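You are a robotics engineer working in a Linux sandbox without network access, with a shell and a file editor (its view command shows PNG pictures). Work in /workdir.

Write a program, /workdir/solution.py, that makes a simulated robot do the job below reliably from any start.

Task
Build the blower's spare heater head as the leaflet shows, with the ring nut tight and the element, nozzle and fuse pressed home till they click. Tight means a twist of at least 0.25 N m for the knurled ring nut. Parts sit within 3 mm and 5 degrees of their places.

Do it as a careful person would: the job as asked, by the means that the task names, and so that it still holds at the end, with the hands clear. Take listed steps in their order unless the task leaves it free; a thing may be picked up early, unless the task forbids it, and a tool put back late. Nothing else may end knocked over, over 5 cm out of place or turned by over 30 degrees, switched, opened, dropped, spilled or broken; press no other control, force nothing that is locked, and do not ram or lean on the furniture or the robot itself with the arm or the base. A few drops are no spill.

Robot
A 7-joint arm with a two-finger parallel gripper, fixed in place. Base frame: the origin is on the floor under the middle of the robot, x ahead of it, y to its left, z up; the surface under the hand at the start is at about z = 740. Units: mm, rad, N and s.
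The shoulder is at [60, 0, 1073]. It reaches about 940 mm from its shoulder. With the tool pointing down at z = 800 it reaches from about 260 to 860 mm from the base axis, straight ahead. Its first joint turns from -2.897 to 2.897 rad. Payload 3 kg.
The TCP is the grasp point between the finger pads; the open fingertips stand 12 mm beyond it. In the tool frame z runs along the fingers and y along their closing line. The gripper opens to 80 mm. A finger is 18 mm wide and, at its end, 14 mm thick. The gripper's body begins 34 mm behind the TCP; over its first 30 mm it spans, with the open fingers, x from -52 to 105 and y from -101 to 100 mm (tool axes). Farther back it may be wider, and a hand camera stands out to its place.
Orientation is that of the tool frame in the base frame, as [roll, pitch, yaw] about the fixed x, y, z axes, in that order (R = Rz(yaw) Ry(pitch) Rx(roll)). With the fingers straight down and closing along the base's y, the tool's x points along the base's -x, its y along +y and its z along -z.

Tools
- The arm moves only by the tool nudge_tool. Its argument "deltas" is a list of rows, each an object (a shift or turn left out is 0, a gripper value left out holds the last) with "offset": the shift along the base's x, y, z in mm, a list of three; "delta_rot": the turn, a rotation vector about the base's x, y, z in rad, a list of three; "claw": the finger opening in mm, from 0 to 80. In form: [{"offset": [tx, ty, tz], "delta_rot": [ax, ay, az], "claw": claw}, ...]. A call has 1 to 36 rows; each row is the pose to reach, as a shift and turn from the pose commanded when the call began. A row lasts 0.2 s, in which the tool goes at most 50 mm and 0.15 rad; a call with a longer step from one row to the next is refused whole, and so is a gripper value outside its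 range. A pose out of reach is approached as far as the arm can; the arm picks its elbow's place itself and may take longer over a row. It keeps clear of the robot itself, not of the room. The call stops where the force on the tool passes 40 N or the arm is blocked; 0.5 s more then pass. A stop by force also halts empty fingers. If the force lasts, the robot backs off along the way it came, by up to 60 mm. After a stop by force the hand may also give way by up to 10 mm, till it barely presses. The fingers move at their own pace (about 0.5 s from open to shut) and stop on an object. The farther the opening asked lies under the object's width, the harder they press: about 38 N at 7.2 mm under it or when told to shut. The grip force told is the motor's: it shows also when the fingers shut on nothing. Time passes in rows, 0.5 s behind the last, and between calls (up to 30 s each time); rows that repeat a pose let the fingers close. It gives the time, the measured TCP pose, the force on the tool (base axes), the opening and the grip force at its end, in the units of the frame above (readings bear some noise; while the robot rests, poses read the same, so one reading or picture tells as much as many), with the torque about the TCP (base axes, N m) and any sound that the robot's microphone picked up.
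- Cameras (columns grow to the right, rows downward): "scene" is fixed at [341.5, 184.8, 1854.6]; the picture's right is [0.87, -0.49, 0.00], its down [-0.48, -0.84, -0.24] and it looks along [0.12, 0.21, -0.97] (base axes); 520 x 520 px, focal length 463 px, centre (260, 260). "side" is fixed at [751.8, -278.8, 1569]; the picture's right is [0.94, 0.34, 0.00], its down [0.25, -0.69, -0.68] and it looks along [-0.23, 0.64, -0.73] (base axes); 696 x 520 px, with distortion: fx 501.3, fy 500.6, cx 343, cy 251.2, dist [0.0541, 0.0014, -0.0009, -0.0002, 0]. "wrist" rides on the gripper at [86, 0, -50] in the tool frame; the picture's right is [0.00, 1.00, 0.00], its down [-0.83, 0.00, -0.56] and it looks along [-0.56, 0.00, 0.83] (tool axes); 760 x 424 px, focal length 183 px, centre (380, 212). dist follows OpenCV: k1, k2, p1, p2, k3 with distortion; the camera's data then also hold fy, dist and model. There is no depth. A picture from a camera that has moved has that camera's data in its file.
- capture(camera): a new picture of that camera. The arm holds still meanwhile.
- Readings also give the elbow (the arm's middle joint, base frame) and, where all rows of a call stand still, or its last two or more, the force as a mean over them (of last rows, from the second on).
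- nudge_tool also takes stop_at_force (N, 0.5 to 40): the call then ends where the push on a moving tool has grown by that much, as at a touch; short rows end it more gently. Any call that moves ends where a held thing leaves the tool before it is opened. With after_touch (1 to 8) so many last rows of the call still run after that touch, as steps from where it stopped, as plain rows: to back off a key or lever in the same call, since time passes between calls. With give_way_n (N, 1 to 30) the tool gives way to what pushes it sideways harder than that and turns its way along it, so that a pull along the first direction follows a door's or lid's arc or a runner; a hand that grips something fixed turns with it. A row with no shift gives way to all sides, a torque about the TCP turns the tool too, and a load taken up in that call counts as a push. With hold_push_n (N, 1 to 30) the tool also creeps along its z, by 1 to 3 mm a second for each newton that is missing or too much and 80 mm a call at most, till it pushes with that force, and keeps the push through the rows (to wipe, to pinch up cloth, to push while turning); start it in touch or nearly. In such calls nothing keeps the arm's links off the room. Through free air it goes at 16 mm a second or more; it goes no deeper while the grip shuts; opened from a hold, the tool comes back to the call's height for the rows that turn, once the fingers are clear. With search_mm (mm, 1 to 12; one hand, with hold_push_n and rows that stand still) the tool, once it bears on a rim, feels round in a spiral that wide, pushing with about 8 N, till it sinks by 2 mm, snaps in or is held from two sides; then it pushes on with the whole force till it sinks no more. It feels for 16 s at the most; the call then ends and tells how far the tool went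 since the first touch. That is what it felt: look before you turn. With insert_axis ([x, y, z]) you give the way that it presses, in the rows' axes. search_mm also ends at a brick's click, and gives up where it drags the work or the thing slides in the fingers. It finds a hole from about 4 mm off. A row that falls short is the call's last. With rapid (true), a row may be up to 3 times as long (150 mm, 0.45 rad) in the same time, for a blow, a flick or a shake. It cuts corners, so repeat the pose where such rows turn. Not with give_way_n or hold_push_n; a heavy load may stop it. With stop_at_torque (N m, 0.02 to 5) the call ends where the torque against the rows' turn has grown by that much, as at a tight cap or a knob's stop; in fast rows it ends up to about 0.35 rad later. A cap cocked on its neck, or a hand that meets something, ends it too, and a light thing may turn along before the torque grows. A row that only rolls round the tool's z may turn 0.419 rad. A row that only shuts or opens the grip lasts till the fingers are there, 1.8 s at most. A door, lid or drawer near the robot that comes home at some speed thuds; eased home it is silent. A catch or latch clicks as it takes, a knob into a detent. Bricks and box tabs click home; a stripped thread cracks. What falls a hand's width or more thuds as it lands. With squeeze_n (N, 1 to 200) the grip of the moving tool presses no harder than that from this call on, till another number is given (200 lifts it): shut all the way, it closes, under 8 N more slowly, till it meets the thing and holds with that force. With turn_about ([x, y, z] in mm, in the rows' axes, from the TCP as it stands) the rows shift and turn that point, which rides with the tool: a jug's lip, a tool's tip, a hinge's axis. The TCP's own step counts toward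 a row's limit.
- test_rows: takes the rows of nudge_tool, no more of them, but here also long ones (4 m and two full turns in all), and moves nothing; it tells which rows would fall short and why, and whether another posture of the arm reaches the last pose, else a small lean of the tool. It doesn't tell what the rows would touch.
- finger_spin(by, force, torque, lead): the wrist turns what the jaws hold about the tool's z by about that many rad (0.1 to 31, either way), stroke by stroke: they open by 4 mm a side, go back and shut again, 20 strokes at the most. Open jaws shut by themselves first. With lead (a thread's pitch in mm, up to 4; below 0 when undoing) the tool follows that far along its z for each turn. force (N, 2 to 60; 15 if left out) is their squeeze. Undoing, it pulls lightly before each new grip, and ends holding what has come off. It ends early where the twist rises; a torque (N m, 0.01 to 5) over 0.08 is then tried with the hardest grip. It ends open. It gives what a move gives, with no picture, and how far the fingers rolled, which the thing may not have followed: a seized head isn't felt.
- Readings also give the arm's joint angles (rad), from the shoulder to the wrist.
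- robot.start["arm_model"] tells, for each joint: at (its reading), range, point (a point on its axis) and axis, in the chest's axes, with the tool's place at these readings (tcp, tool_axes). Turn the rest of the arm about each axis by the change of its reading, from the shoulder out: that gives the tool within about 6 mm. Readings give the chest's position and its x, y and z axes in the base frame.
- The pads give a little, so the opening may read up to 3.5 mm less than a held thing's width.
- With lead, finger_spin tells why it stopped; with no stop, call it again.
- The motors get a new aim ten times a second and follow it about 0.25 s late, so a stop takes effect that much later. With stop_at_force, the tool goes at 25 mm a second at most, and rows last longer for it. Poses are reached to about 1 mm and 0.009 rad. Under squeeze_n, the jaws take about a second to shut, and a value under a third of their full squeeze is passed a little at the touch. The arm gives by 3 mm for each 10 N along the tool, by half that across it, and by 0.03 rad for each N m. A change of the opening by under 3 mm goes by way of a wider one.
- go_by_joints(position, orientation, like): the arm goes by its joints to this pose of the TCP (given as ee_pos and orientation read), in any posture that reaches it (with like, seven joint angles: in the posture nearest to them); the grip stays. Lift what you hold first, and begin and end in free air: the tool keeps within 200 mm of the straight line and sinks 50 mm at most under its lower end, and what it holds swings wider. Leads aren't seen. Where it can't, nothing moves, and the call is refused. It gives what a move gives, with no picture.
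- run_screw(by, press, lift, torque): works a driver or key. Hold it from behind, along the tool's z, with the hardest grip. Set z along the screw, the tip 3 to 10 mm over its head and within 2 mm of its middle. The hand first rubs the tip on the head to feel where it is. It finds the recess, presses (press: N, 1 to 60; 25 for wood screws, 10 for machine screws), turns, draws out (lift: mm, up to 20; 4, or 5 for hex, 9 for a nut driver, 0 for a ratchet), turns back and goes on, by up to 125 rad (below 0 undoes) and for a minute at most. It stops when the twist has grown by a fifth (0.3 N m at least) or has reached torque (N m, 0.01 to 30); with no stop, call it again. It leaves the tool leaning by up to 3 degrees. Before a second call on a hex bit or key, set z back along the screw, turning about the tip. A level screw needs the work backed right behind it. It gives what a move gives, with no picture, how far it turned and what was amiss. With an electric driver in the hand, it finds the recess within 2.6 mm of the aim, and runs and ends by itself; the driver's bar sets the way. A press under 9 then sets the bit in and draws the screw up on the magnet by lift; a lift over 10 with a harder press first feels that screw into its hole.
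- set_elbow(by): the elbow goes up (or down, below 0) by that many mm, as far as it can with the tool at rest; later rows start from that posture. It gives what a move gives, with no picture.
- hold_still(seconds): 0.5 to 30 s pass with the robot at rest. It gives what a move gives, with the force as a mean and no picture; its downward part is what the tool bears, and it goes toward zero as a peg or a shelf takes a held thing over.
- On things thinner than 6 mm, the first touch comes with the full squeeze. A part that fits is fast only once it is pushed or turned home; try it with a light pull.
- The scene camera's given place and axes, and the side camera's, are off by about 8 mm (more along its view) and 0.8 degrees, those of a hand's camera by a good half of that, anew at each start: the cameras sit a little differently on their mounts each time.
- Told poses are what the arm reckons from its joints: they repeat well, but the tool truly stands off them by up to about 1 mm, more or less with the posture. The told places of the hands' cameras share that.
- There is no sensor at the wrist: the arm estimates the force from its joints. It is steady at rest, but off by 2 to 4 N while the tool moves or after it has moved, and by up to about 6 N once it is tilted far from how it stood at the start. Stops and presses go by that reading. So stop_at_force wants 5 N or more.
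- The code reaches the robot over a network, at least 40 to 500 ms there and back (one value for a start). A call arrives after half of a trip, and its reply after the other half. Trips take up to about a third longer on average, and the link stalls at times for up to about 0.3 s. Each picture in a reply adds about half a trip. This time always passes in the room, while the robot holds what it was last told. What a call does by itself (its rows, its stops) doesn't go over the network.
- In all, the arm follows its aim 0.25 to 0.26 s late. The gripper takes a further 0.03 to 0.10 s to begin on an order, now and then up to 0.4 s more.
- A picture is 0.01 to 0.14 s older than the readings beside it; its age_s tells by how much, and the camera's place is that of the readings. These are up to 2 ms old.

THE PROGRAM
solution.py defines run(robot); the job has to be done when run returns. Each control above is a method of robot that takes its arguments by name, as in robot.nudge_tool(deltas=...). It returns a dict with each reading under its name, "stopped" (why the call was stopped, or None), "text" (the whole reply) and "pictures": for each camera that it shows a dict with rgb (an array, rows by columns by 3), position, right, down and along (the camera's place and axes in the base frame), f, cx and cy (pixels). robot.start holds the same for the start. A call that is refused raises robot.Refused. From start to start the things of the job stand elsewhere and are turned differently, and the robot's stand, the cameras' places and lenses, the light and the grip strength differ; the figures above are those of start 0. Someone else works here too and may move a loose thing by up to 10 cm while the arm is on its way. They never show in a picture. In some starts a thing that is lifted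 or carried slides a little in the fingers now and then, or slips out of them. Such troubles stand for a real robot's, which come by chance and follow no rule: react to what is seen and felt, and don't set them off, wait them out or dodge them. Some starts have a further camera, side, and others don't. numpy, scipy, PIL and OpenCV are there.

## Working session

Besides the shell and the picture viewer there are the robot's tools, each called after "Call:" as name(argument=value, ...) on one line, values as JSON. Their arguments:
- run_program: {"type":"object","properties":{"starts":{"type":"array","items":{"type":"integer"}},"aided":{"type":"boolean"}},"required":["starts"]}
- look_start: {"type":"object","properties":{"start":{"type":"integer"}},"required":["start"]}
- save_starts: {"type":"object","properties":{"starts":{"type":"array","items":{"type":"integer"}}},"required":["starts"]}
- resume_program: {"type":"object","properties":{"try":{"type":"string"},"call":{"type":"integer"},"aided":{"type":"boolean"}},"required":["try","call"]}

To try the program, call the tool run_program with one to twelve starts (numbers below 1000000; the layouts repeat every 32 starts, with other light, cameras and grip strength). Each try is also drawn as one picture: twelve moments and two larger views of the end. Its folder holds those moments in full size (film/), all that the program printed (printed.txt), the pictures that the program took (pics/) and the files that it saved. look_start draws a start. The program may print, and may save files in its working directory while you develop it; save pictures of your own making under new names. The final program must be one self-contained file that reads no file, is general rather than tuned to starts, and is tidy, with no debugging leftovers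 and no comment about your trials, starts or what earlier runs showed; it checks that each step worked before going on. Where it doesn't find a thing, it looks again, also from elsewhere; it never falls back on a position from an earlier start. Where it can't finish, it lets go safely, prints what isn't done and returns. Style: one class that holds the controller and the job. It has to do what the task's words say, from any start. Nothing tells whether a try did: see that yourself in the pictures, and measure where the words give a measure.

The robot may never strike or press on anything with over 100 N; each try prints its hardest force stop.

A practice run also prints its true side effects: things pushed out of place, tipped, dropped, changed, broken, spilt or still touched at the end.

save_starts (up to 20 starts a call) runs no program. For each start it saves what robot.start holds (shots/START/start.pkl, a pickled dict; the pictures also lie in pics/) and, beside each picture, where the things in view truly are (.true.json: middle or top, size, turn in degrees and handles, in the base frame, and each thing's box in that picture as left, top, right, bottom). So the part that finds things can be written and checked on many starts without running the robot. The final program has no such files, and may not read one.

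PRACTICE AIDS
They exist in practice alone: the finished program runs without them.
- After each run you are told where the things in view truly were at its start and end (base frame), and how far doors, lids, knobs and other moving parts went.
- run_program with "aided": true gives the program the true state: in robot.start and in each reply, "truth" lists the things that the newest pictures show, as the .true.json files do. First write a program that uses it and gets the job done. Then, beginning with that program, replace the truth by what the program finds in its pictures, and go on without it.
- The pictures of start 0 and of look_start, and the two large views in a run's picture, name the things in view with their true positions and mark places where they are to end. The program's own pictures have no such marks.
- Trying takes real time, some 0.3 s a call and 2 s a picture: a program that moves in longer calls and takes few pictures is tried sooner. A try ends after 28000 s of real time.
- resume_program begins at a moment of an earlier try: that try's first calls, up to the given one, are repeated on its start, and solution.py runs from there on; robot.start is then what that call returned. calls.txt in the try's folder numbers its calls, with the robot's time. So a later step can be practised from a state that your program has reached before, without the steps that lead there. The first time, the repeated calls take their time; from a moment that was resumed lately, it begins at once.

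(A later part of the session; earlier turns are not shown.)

Call:
run_program(starts=[36,43,45,55,62,33,46,47,48,50,52,53], aided=true)

```text
start 36: the program ran to its end; ended at 1052 s after 501 calls; force stops 0; side effects: none; picture: runs/032_start36/film.png
truly, at the start (base frame, mm): heater housing middle [527.0, -7.0, 778.0], turned 3.0 degrees; mica sleeve middle [553.0, 380.0, 794.0], turned -139.0 degrees; diffuser disc middle [738.0, 274.0, 746.0], turned 29.0 degrees; ribbed guard middle [678.0, -373.0, 809.0], turned -150.0 degrees; heating element middle [647.0, 257.0, 810.0], turned -87.0 degrees; knurled ring nut middle [677.0, -464.0, 759.0], turned 168.0 degrees; copper nozzle middle [698.0, -86.0, 766.0], turned -57.0 degrees; thermal fuse middle [486.0, -473.0, 760.0], turned -128.0 degrees; element board middle [599.0, 305.0, 757.0], turned -87.0 degrees
truly, at the end (base frame, mm): heater housing middle [527.0, -7.0, 778.0], turned 3.0 degrees; mica sleeve middle [513.0, -18.0, 849.0], turned -140.0 degrees; diffuser disc middle [512.0, -17.0, 902.0], turned -136.0 degrees; ribbed guard middle [512.0, -17.0, 876.0], turned 132.0 degrees; heating element middle [513.0, -18.0, 853.0], turned -178.0 degrees; knurled ring nut middle [513.0, -18.0, 814.0], turned 161.0 degrees; copper nozzle middle [512.0, -17.0, 947.0], turned -57.0 degrees; thermal fuse middle [575.0, -15.0, 791.0], turned -125.0 degrees; element board middle [599.0, 305.0, 757.0], turned -87.0 degrees
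The heater head is built.
1052 s

start 43: the program ran to its end; ended at 1702 s after 715 calls; force stops 0; side effects: none; picture: runs/032_start43/film.png
truly, at the start (base frame, mm): heater housing middle [597.0, -67.0, 778.0], turned 128.0 degrees; mica sleeve middle [700.0, 111.0, 785.0], turned 6.0 degrees; diffuser disc middle [454.0, -4.0, 746.0], turned 16.0 degrees; ribbed guard middle [421.0, -267.0, 800.0], turned 6.0 degrees; heating element middle [605.0, 257.0, 810.0], turned -65.0 degrees; knurled ring nut middle [508.0, -447.0, 757.0], turned -31.0 degrees; copper nozzle middle [595.0, -249.0, 766.0], turned 106.0 degrees; thermal fuse middle [478.0, -209.0, 760.0], turned 174.0 degrees; element board middle [543.0, 284.0, 757.0], turned -65.0 degrees
truly, at the end (base frame, mm): heater housing middle [596.0, -67.0, 778.0], turned 127.0 degrees; mica sleeve middle [613.0, -72.0, 849.0], turned 1.0 degrees; diffuser disc middle [613.0, -73.0, 902.0], turned 11.0 degrees; ribbed guard middle [613.0, -72.0, 876.0], turned 8.0 degrees; heating element middle [613.0, -73.0, 853.0], turned -53.0 degrees; knurled ring nut middle [613.0, -73.0, 814.0], turned -37.0 degrees; copper nozzle middle [613.0, -72.0, 947.0], turned -156.0 degrees; thermal fuse middle [575.0, -23.0, 791.0], turned -136.0 degrees; element board middle [544.0, 284.0, 757.0], turned -65.0 degrees; guard board middle [616.0, -416.0, 755.0], turned -97.0 degrees
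The heater head is built.
1701 s

start 45: the program ran to its end; ended at 1206 s after 569 calls; force stops 0; side effects: none; picture: runs/032_start45/film.png
truly, at the start (base frame, mm): heater housing middle [668.0, 178.0, 778.0], turned 1.0 degrees; mica sleeve middle [459.0, 463.0, 785.0], turned -105.0 degrees; diffuser disc middle [586.0, 426.0, 752.0], turned 7.0 degrees; ribbed guard middle [525.0, 53.0, 800.0], turned 173.0 degrees; heating element middle [654.0, 480.0, 810.0], turned -91.0 degrees; knurled ring nut middle [733.0, -114.0, 750.0], turned 85.0 degrees; copper nozzle middle [749.0, -269.0, 766.0], turned 14.0 degrees; thermal fuse middle [737.0, 14.0, 760.0], turned 34.0 degrees; guard board middle [592.0, -170.0, 755.0], turned -88.0 degrees
truly, at the end (base frame, mm): heater housing middle [668.0, 178.0, 778.0], turned 1.0 degrees; mica sleeve middle [653.0, 168.0, 849.0], turned -104.0 degrees; diffuser disc middle [653.0, 168.0, 902.0], turned -170.0 degrees; ribbed guard middle [653.0, 168.0, 876.0], turned 4.0 degrees; heating element middle [653.0, 168.0, 853.0], turned -180.0 degrees; knurled ring nut middle [653.0, 168.0, 814.0], turned 149.0 degrees; copper nozzle middle [654.0, 168.0, 948.0], turned 14.0 degrees; thermal fuse middle [715.0, 169.0, 791.0], turned 173.0 degrees; guard board middle [592.0, -170.0, 755.0], turned -88.0 degrees; element board middle [610.0, 531.0, 757.0], turned -91.0 degrees
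The heater head is built.
1205 s

start 55: the program ran to its end; ended at 1123 s after 498 calls; force stops 0; side effects: none; picture: runs/032_start55/film.png
truly, at the start (base frame, mm): heater housing middle [483.0, 357.0, 778.0], turned 123.0 degrees; mica sleeve middle [556.0, 461.0, 785.0], turned -101.0 degrees; diffuser disc middle [257.0, 746.0, 746.0], turned 142.0 degrees; ribbed guard middle [669.0, 454.0, 800.0], turned -92.0 degrees; heating element middle [406.0, 588.0, 810.0], turned -45.0 degrees; knurled ring nut middle [680.0, 300.0, 750.0], turned -141.0 degrees; copper nozzle middle [917.0, 81.0, 775.0], turned -154.0 degrees; thermal fuse middle [801.0, 93.0, 769.0], turned -80.0 degrees
truly, at the end (base frame, mm): heater housing middle [483.0, 358.0, 778.0], turned 122.0 degrees; mica sleeve middle [499.0, 350.0, 849.0], turned -97.0 degrees; diffuser disc middle [500.0, 350.0, 902.0], turned 130.0 degrees; ribbed guard middle [500.0, 351.0, 876.0], turned -90.0 degrees; heating element middle [500.0, 350.0, 853.0], turned -57.0 degrees; knurled ring nut middle [500.0, 350.0, 814.0], turned -150.0 degrees; copper nozzle middle [500.0, 351.0, 947.0], turned -149.0 degrees; thermal fuse middle [466.0, 403.0, 791.0], turned 120.0 degrees; element board middle [339.0, 591.0, 757.0], turned -45.0 degrees
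The heater head is built.
1122 s

start 62: the program ran to its end; ended at 1405 s after 632 calls; force stops 0; side effects: none; picture: runs/032_start62/film.png
truly, at the start (base frame, mm): heater housing middle [618.0, 460.0, 778.0], turned 38.0 degrees; mica sleeve middle [535.0, 591.0, 785.0], turned -167.0 degrees; diffuser disc middle [416.0, 368.0, 746.0], turned 169.0 degrees; ribbed guard middle [867.0, 222.0, 809.0], turned -119.0 degrees; heating element middle [455.0, 677.0, 810.0], turned -44.0 degrees; knurled ring nut middle [763.0, 67.0, 755.0], turned 144.0 degrees; copper nozzle middle [769.0, 295.0, 766.0], turned 18.0 degrees; thermal fuse middle [952.0, 92.0, 769.0], turned 39.0 degrees
truly, at the end (base frame, mm): heater housing middle [549.0, 403.0, 778.0], turned 24.0 degrees; mica sleeve middle [539.0, 387.0, 849.0], turned -17.0 degrees; diffuser disc middle [539.0, 388.0, 902.0], turned 177.0 degrees; ribbed guard middle [540.0, 387.0, 877.0], turned -126.0 degrees; heating element middle [539.0, 387.0, 853.0], turned -157.0 degrees; knurled ring nut middle [189.0, 533.0, 750.0], turned 119.0 degrees; copper nozzle middle [769.0, 295.0, 766.0], turned 18.0 degrees; thermal fuse middle [952.0, 91.0, 769.0], turned 39.0 degrees; element board middle [388.0, 679.0, 757.0], turned -44.0 degrees
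Stopped because the hand can't get at the nut. Not done: nut, nozzle, fuse, tightening, last check.
1404 s

start 33: the program ran to its end; ended at 1269 s after 528 calls; force stops 0; side effects: none; picture: runs/032_start33/film.png
truly, at the start (base frame, mm): heater housing middle [549.0, 153.0, 778.0], turned -178.0 degrees; mica sleeve middle [551.0, 264.0, 785.0], turned -81.0 degrees; diffuser disc middle [534.0, 483.0, 755.0], turned 172.0 degrees; ribbed guard middle [508.0, -103.0, 800.0], turned -165.0 degrees; heating element middle [624.0, 360.0, 810.0], turned -82.0 degrees; knurled ring nut middle [589.0, -41.0, 750.0], turned 79.0 degrees; copper nozzle middle [469.0, -295.0, 766.0], turned -73.0 degrees; thermal fuse middle [474.0, 17.0, 760.0], turned -76.0 degrees; element board middle [573.0, 403.0, 757.0], turned -82.0 degrees
truly, at the end (base frame, mm): heater housing middle [547.0, 155.0, 778.0], turned -179.0 degrees; mica sleeve middle [562.0, 165.0, 849.0], turned -82.0 degrees; diffuser disc middle [562.0, 165.0, 902.0], turned 175.0 degrees; ribbed guard middle [562.0, 165.0, 876.0], turned -163.0 degrees; heating element middle [562.0, 165.0, 853.0], turned 178.0 degrees; knurled ring nut middle [562.0, 165.0, 814.0], turned 63.0 degrees; copper nozzle middle [562.0, 165.0, 947.0], turned -71.0 degrees; thermal fuse middle [500.0, 164.0, 791.0], turned -154.0 degrees; element board middle [573.0, 403.0, 757.0], turned -82.0 degrees
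The heater head is built.
1268 s

start 46: the program ran to its end; ended at 1068 s after 535 calls; force stops 0; side effects: none; picture: runs/032_start46/film.png
truly, at the start (base frame, mm): heater housing middle [465.0, 84.0, 778.0], turned 40.0 degrees; mica sleeve middle [676.0, 35.0, 785.0], turned -148.0 degrees; diffuser disc middle [694.0, 222.0, 746.0], turned -22.0 degrees; ribbed guard middle [418.0, -218.0, 800.0], turned 139.0 degrees; heating element middle [661.0, 366.0, 810.0], turned -97.0 degrees; knurled ring nut middle [568.0, -388.0, 759.0], turned -68.0 degrees; copper nozzle middle [722.0, -459.0, 766.0], turned 36.0 degrees; thermal fuse middle [707.0, -62.0, 760.0], turned 103.0 degrees; guard board middle [606.0, -290.0, 755.0], turned -86.0 degrees
truly, at the end (base frame, mm): heater housing middle [465.0, 83.0, 778.0], turned 38.0 degrees; mica sleeve middle [460.0, 66.0, 849.0], turned -155.0 degrees; diffuser disc middle [459.0, 65.0, 902.0], turned -30.0 degrees; ribbed guard middle [459.0, 66.0, 876.0], turned -141.0 degrees; knurled ring nut middle [460.0, 65.0, 814.0], turned -77.0 degrees; copper nozzle middle [459.0, 66.0, 947.0], turned 31.0 degrees; thermal fuse middle [508.0, 103.0, 791.0], turned 110.0 degrees
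The heater head is built.
1068 s

start 47: the simulator could not run this start; take another

start 48: the program ran to its end; ended at 1241 s after 541 calls; force stops 0; side effects: hh guard was dropped, not set down; hh nozzle was dropped, not set down; picture: runs/032_start48/film.png
truly, at the start (base frame, mm): heater housing middle [478.0, 539.0, 778.0], turned 133.0 degrees; mica sleeve middle [287.0, 786.0, 757.0], turned -60.0 degrees; diffuser disc middle [352.0, 607.0, 746.0], turned -42.0 degrees; ribbed guard middle [351.0, 366.0, 800.0], turned 23.0 degrees; heating element middle [228.0, 687.0, 810.0], turned -60.0 degrees; knurled ring nut middle [526.0, 137.0, 750.0], turned 39.0 degrees; copper nozzle middle [629.0, 411.0, 766.0], turned -117.0 degrees; thermal fuse middle [811.0, 346.0, 760.0], turned 22.0 degrees
truly, at the end (base frame, mm): heater housing middle [478.0, 539.0, 778.0], turned 131.0 degrees; mica sleeve middle [496.0, 534.0, 849.0], turned -158.0 degrees; diffuser disc middle [496.0, 533.0, 902.0], turned -59.0 degrees; ribbed guard middle [496.0, 534.0, 876.0], turned 127.0 degrees; heating element middle [496.0, 534.0, 853.0], turned -49.0 degrees; knurled ring nut middle [496.0, 534.0, 814.0], turned 74.0 degrees; copper nozzle middle [496.0, 534.0, 947.0], turned -116.0 degrees; thermal fuse middle [455.0, 581.0, 791.0], turned 35.0 degrees; heater leaflet middle [462.0, 849.0, 873.0], turned -41.0 degrees; guard board middle [672.0, 245.0, 755.0], turned -45.0 degrees; element board middle [164.0, 708.0, 757.0], turned -60.0 degrees
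The heater head is built.
1241 s

start 50: the program ran to its end; ended at 1258 s after 617 calls; force stops 0; side effects: none; picture: runs/032_start50/film.png
truly, at the start (base frame, mm): heater housing middle [592.0, 481.0, 778.0], turned -46.0 degrees; mica sleeve middle [211.0, 832.0, 757.0], turned -126.0 degrees; diffuser disc middle [507.0, 643.0, 746.0], turned 37.0 degrees; ribbed guard middle [775.0, 137.0, 809.0], turned 31.0 degrees; heating element middle [368.0, 688.0, 810.0], turned -38.0 degrees; knurled ring nut middle [553.0, 316.0, 750.0], turned -18.0 degrees; copper nozzle middle [636.0, 195.0, 771.0], turned -164.0 degrees; thermal fuse middle [702.0, 166.0, 769.0], turned -117.0 degrees; element board middle [301.0, 683.0, 757.0], turned -38.0 degrees
truly, at the end (base frame, mm): heater housing middle [590.0, 480.0, 778.0], turned -50.0 degrees; mica sleeve middle [572.0, 484.0, 849.0], turned -78.0 degrees; diffuser disc middle [573.0, 485.0, 902.0], turned -95.0 degrees; ribbed guard middle [572.0, 485.0, 876.0], turned 26.0 degrees; heating element middle [572.0, 485.0, 853.0], turned -48.0 degrees; knurled ring nut middle [572.0, 485.0, 814.0], turned -39.0 degrees; copper nozzle middle [573.0, 485.0, 947.0], turned -153.0 degrees; thermal fuse middle [613.0, 438.0, 791.0], turned -111.0 degrees; guard board middle [778.0, 209.0, 755.0], turned -45.0 degrees; element board middle [302.0, 683.0, 757.0], turned -37.0 degrees
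The heater head is built.
1258 s

start 52: the simulator could not run this start; take another

start 53: the program ran to its end; ended at 1143 s after 537 calls; force stops 0; side effects: hh nozzle was dropped, not set down; hh element was dropped, not set down; picture: runs/032_start53/film.png
truly, at the start (base frame, mm): heater housing middle [524.0, -48.0, 778.0], turned -159.0 degrees; mica sleeve middle [555.0, 85.0, 785.0], turned 100.0 degrees; diffuser disc middle [742.0, -64.0, 746.0], turned -110.0 degrees; ribbed guard middle [766.0, -332.0, 800.0], turned -146.0 degrees; heating element middle [616.0, 222.0, 810.0], turned -77.0 degrees; knurled ring nut middle [698.0, -435.0, 757.0], turned -177.0 degrees; copper nozzle middle [779.0, -181.0, 766.0], turned -130.0 degrees; thermal fuse middle [585.0, -364.0, 769.0], turned 10.0 degrees; guard board middle [598.0, -452.0, 755.0], turned -90.0 degrees
truly, at the end (base frame, mm): heater housing middle [524.0, -47.0, 778.0], turned -160.0 degrees; mica sleeve middle [535.0, -33.0, 849.0], turned 89.0 degrees; diffuser disc middle [535.0, -33.0, 902.0], turned -106.0 degrees; ribbed guard middle [535.0, -33.0, 876.0], turned -142.0 degrees; heating element middle [535.0, -33.0, 853.0], turned 16.0 degrees; knurled ring nut middle [535.0, -33.0, 814.0], turned 158.0 degrees; copper nozzle middle [534.0, -33.0, 947.0], turned 172.0 degrees; thermal fuse middle [477.0, -54.0, 791.0], turned 135.0 degrees; element board middle [561.0, 260.0, 757.0], turned -77.0 degrees
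The heater head is built.
1143 s
```

```bash
cd /workdir && ls && wc -l src/* && ls runs 2>/dev/null | head; ls -d */ | head -50
```

```text
__pycache__
dev
ed.py
lg
mk.sh
mont.py
pics
runs
shots
solution.py
src
start0
tl.py
v
   123 src/a_geom.py
   294 src/b1_model.py
   139 src/b2_arm.py
   133 src/c_table.py
   180 src/d_find.py
   306 src/f_control.py
   185 src/g_look.py
   238 src/h_job.py
   428 src/i_work.py
     4 src/z_run.py
  2030 total
003_start2
004_start1
005_start11
006_start8
007_start8
008_start1
009_start1
010_start1
011_start1
012_start1
__pycache__/
dev/
pics/
runs/
shots/
src/
start0/
v/
```

```bash
cd /workdir && ./lg 032_start62 'DROP|>>|inspect|search|take|insert|set_down|loss|END|poke|FAILED|None$|find_pins|shove|handling' | grep -v measure_grip | cut -c1-220 | tail -60
```

```text
 417 890.0 plan_handling nut [5.26 0. -0.41] ax-130.00 c5.3
 427 916.6 take nut True c5.3 w56.9 q[1.45 0.45 0.04 2.27 -1.63 0.77 -0.56]
 427 916.6 plan_grasp nut None
 427 916.6 plan_grasp nut None
 427 916.6 plan_grasp nut None
 427 916.6 plan_grasp nut None
 >> 432 930.6 ["stopped in row 8: F
 435 935.0 set_down nut [227.8 516.7 769.1] y-89.3 t90.2
 443 948.4 inspect nut [227.3 512.1 768.] y-89.3 t90.0 sup 0.63 Tnut [228 512 768] y-90 t90 [727 809]
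 443 948.4 travel FAILED [219.65 511.21 830.89] gap 179.0 q[1.24 0.44 0.02 2.14 -0.01 0.56 0.11]
 443 948.4 take nut False c0.8 w65.9 q[1.24 0.44 0.02 2.14 -0.01 0.56 0.11]
 450 964.3 inspect nut [227.4 512.2 767.7] y-89.3 t90.0 sup 0.63 Tnut [228 512 768] y-90 t90 [727 809]
 450 964.3 travel FAILED [219.67 511.34 830.62] gap 319.1 q[1.24 0.34 0.06 2.32 -0.04 0.48 -1.92]
 450 964.3 take nut False c0.8 w65.9 q[1.24 0.34 0.06 2.32 -0.04 0.48 -1.92]
 457 983.2 inspect nut [227.3 512.3 767.7] y-89.3 t90.0 sup 0.62 Tnut [228 512 768] y-90 t90 [727 809]
 457 983.2 plan_shove nut (False array([259. 503. 775.]) array([0. 0. -1.]) array([-0.97 0.26 0.]))
 474 1028.8 search nut [193.6 516.7 751.3] y0.8 t178.1 Tnut [194 517 750] y-144 t180 [740 761]
 481 1050.3 inspect nut [193.5 517.4 750.4] y0.8 t179.0 sup 0.62 Tnut [194 517 750] y-144 t180 [740 761]
 481 1050.3 plan_grasp nut None
 481 1050.3 plan_handling nut [5.26 0. -0.41] ax-130.00 c5.3
 491 1075.7 take nut True c5.3 w56.6 q[1.44 0.45 0.05 2.27 -1.52 0.82 -0.56]
 491 1075.7 plan_grasp nut None
 491 1075.7 plan_grasp nut None
 491 1075.7 plan_grasp nut None
 491 1075.7 plan_grasp nut None
 500 1095.7 set_down nut [228.2 516.9 768.4] y-89.9 t90.0
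 507 1107.9 inspect nut [227.7 514.4 769.1] y-89.5 t90.0 sup 0.64 Tnut [229 514 769] y-90 t90 [731 807]
 507 1107.9 travel FAILED [219.96 513.53 832.02] gap 177.9 q[1.25 0.45 0.01 2.13 -0. 0.56 0.1]
 507 1107.9 take nut False c0.9 w65.9 q[1.25 0.45 0.01 2.13 -0. 0.56 0.1]
 514 1124.2 inspect nut [227.7 514.5 769.] y-89.4 t90.0 sup 0.63 Tnut [229 514 769] y-90 t90 [731 807]
 514 1124.2 travel FAILED [220.02 513.62 831.92] gap 318.4 q[1.24 0.35 0.06 2.31 -0.04 0.48 -1.93]
 514 1124.2 take nut False c0.9 w65.9 q[1.24 0.35 0.06 2.31 -0.04 0.48 -1.93]
 521 1140.9 inspect nut [227.9 514.4 769.3] y-89.4 t90.0 sup 0.64 Tnut [229 514 769] y-90 t90 [731 807]
 521 1140.9 plan_shove nut (False array([260. 506. 776.]) array([0. 0. -1.]) array([-0.97 0.26 0.]))
 538 1183.6 search nut [191.4 524.7 750.9] y-0.0 t177.9 Tnut [192 525 750] y-177 t180 [740 761]
 545 1203.4 inspect nut [191.2 525. 750.3] y-0.1 t179.0 sup 0.60 Tnut [192 525 750] y-177 t180 [740 761]
 545 1203.4 plan_grasp nut None
 545 1203.4 plan_handling nut [5.26 0. -0.41] ax-130.00 c5.3
 >> 553 1228.4 ['stopped in row 11: the held thing left the tool; the commanded pose is now the measured one']
 556 1231.3 note_loss nut at [188. 524.2 816.6]
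 556 1231.3 take nut False c5.3 w69.8 q[1.44 0.45 0.04 2.26 -1.57 0.78 -0.57]
 566 1253.9 search nut [189.1 512.9 750.7] y0.3 t177.6 Tnut [189 513 750] y172 t180 [740 761]
 573 1269.5 inspect nut [188.5 513.5 750.3] y0.7 t179.4 sup 0.61 Tnut [189 513 750] y172 t180 [740 761]
 573 1269.5 plan_grasp nut None
 573 1269.5 plan_handling nut [5.26 0. -0.41] ax-130.00 c5.3
 582 1293.3 take nut True c5.3 w57.4 q[1.52 0.42 -0.05 2.32 -1.69 0.73 -0.51]
 582 1293.3 plan_grasp nut None
 582 1293.3 plan_grasp nut None
 582 1293.3 plan_grasp nut None
 582 1293.3 plan_grasp nut None
 >> 588 1308.2 ["stopped in row 9: F
 591 1312.4 set_down nut [227.6 516.7 769.2] y-90.2 t90.0
 598 1324.3 inspect nut [227.4 516.8 769.2] y-89.4 t90.0 sup 0.63 Tnut [229 517 769] y91 t90 [729 809]
 598 1324.3 travel FAILED [219.72 515.98 832.08] gap 175.4 q[1.25 0.44 0.01 2.14 -0.01 0.56 0.1]
 598 1324.3 take nut False c0.9 w66.4 q[1.25 0.44 0.01 2.14 -0.01 0.56 0.1]
 605 1343.4 inspect nut [227.5 516.7 769.2] y-89.3 t90.0 sup 0.63 Tnut [229 517 769] y91 t90 [729 809]
 605 1343.4 plan_shove nut (False array([259. 508. 776.]) array([0. 0. -1.]) array([-0.97 0.26 0.]))
 623 1383.8 search nut [188.8 532.2 750.7] y0.2 t177.3 Tnut [189 533 750] y119 t180 [740 761]
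 630 1399.6 inspect nut [188.6 532.6 750.4] y0.7 t179.3 sup 0.61 Tnut [189 533 750] y119 t180 [740 761]
END ['element' 'sleeve' 'disc' 'guard']
```

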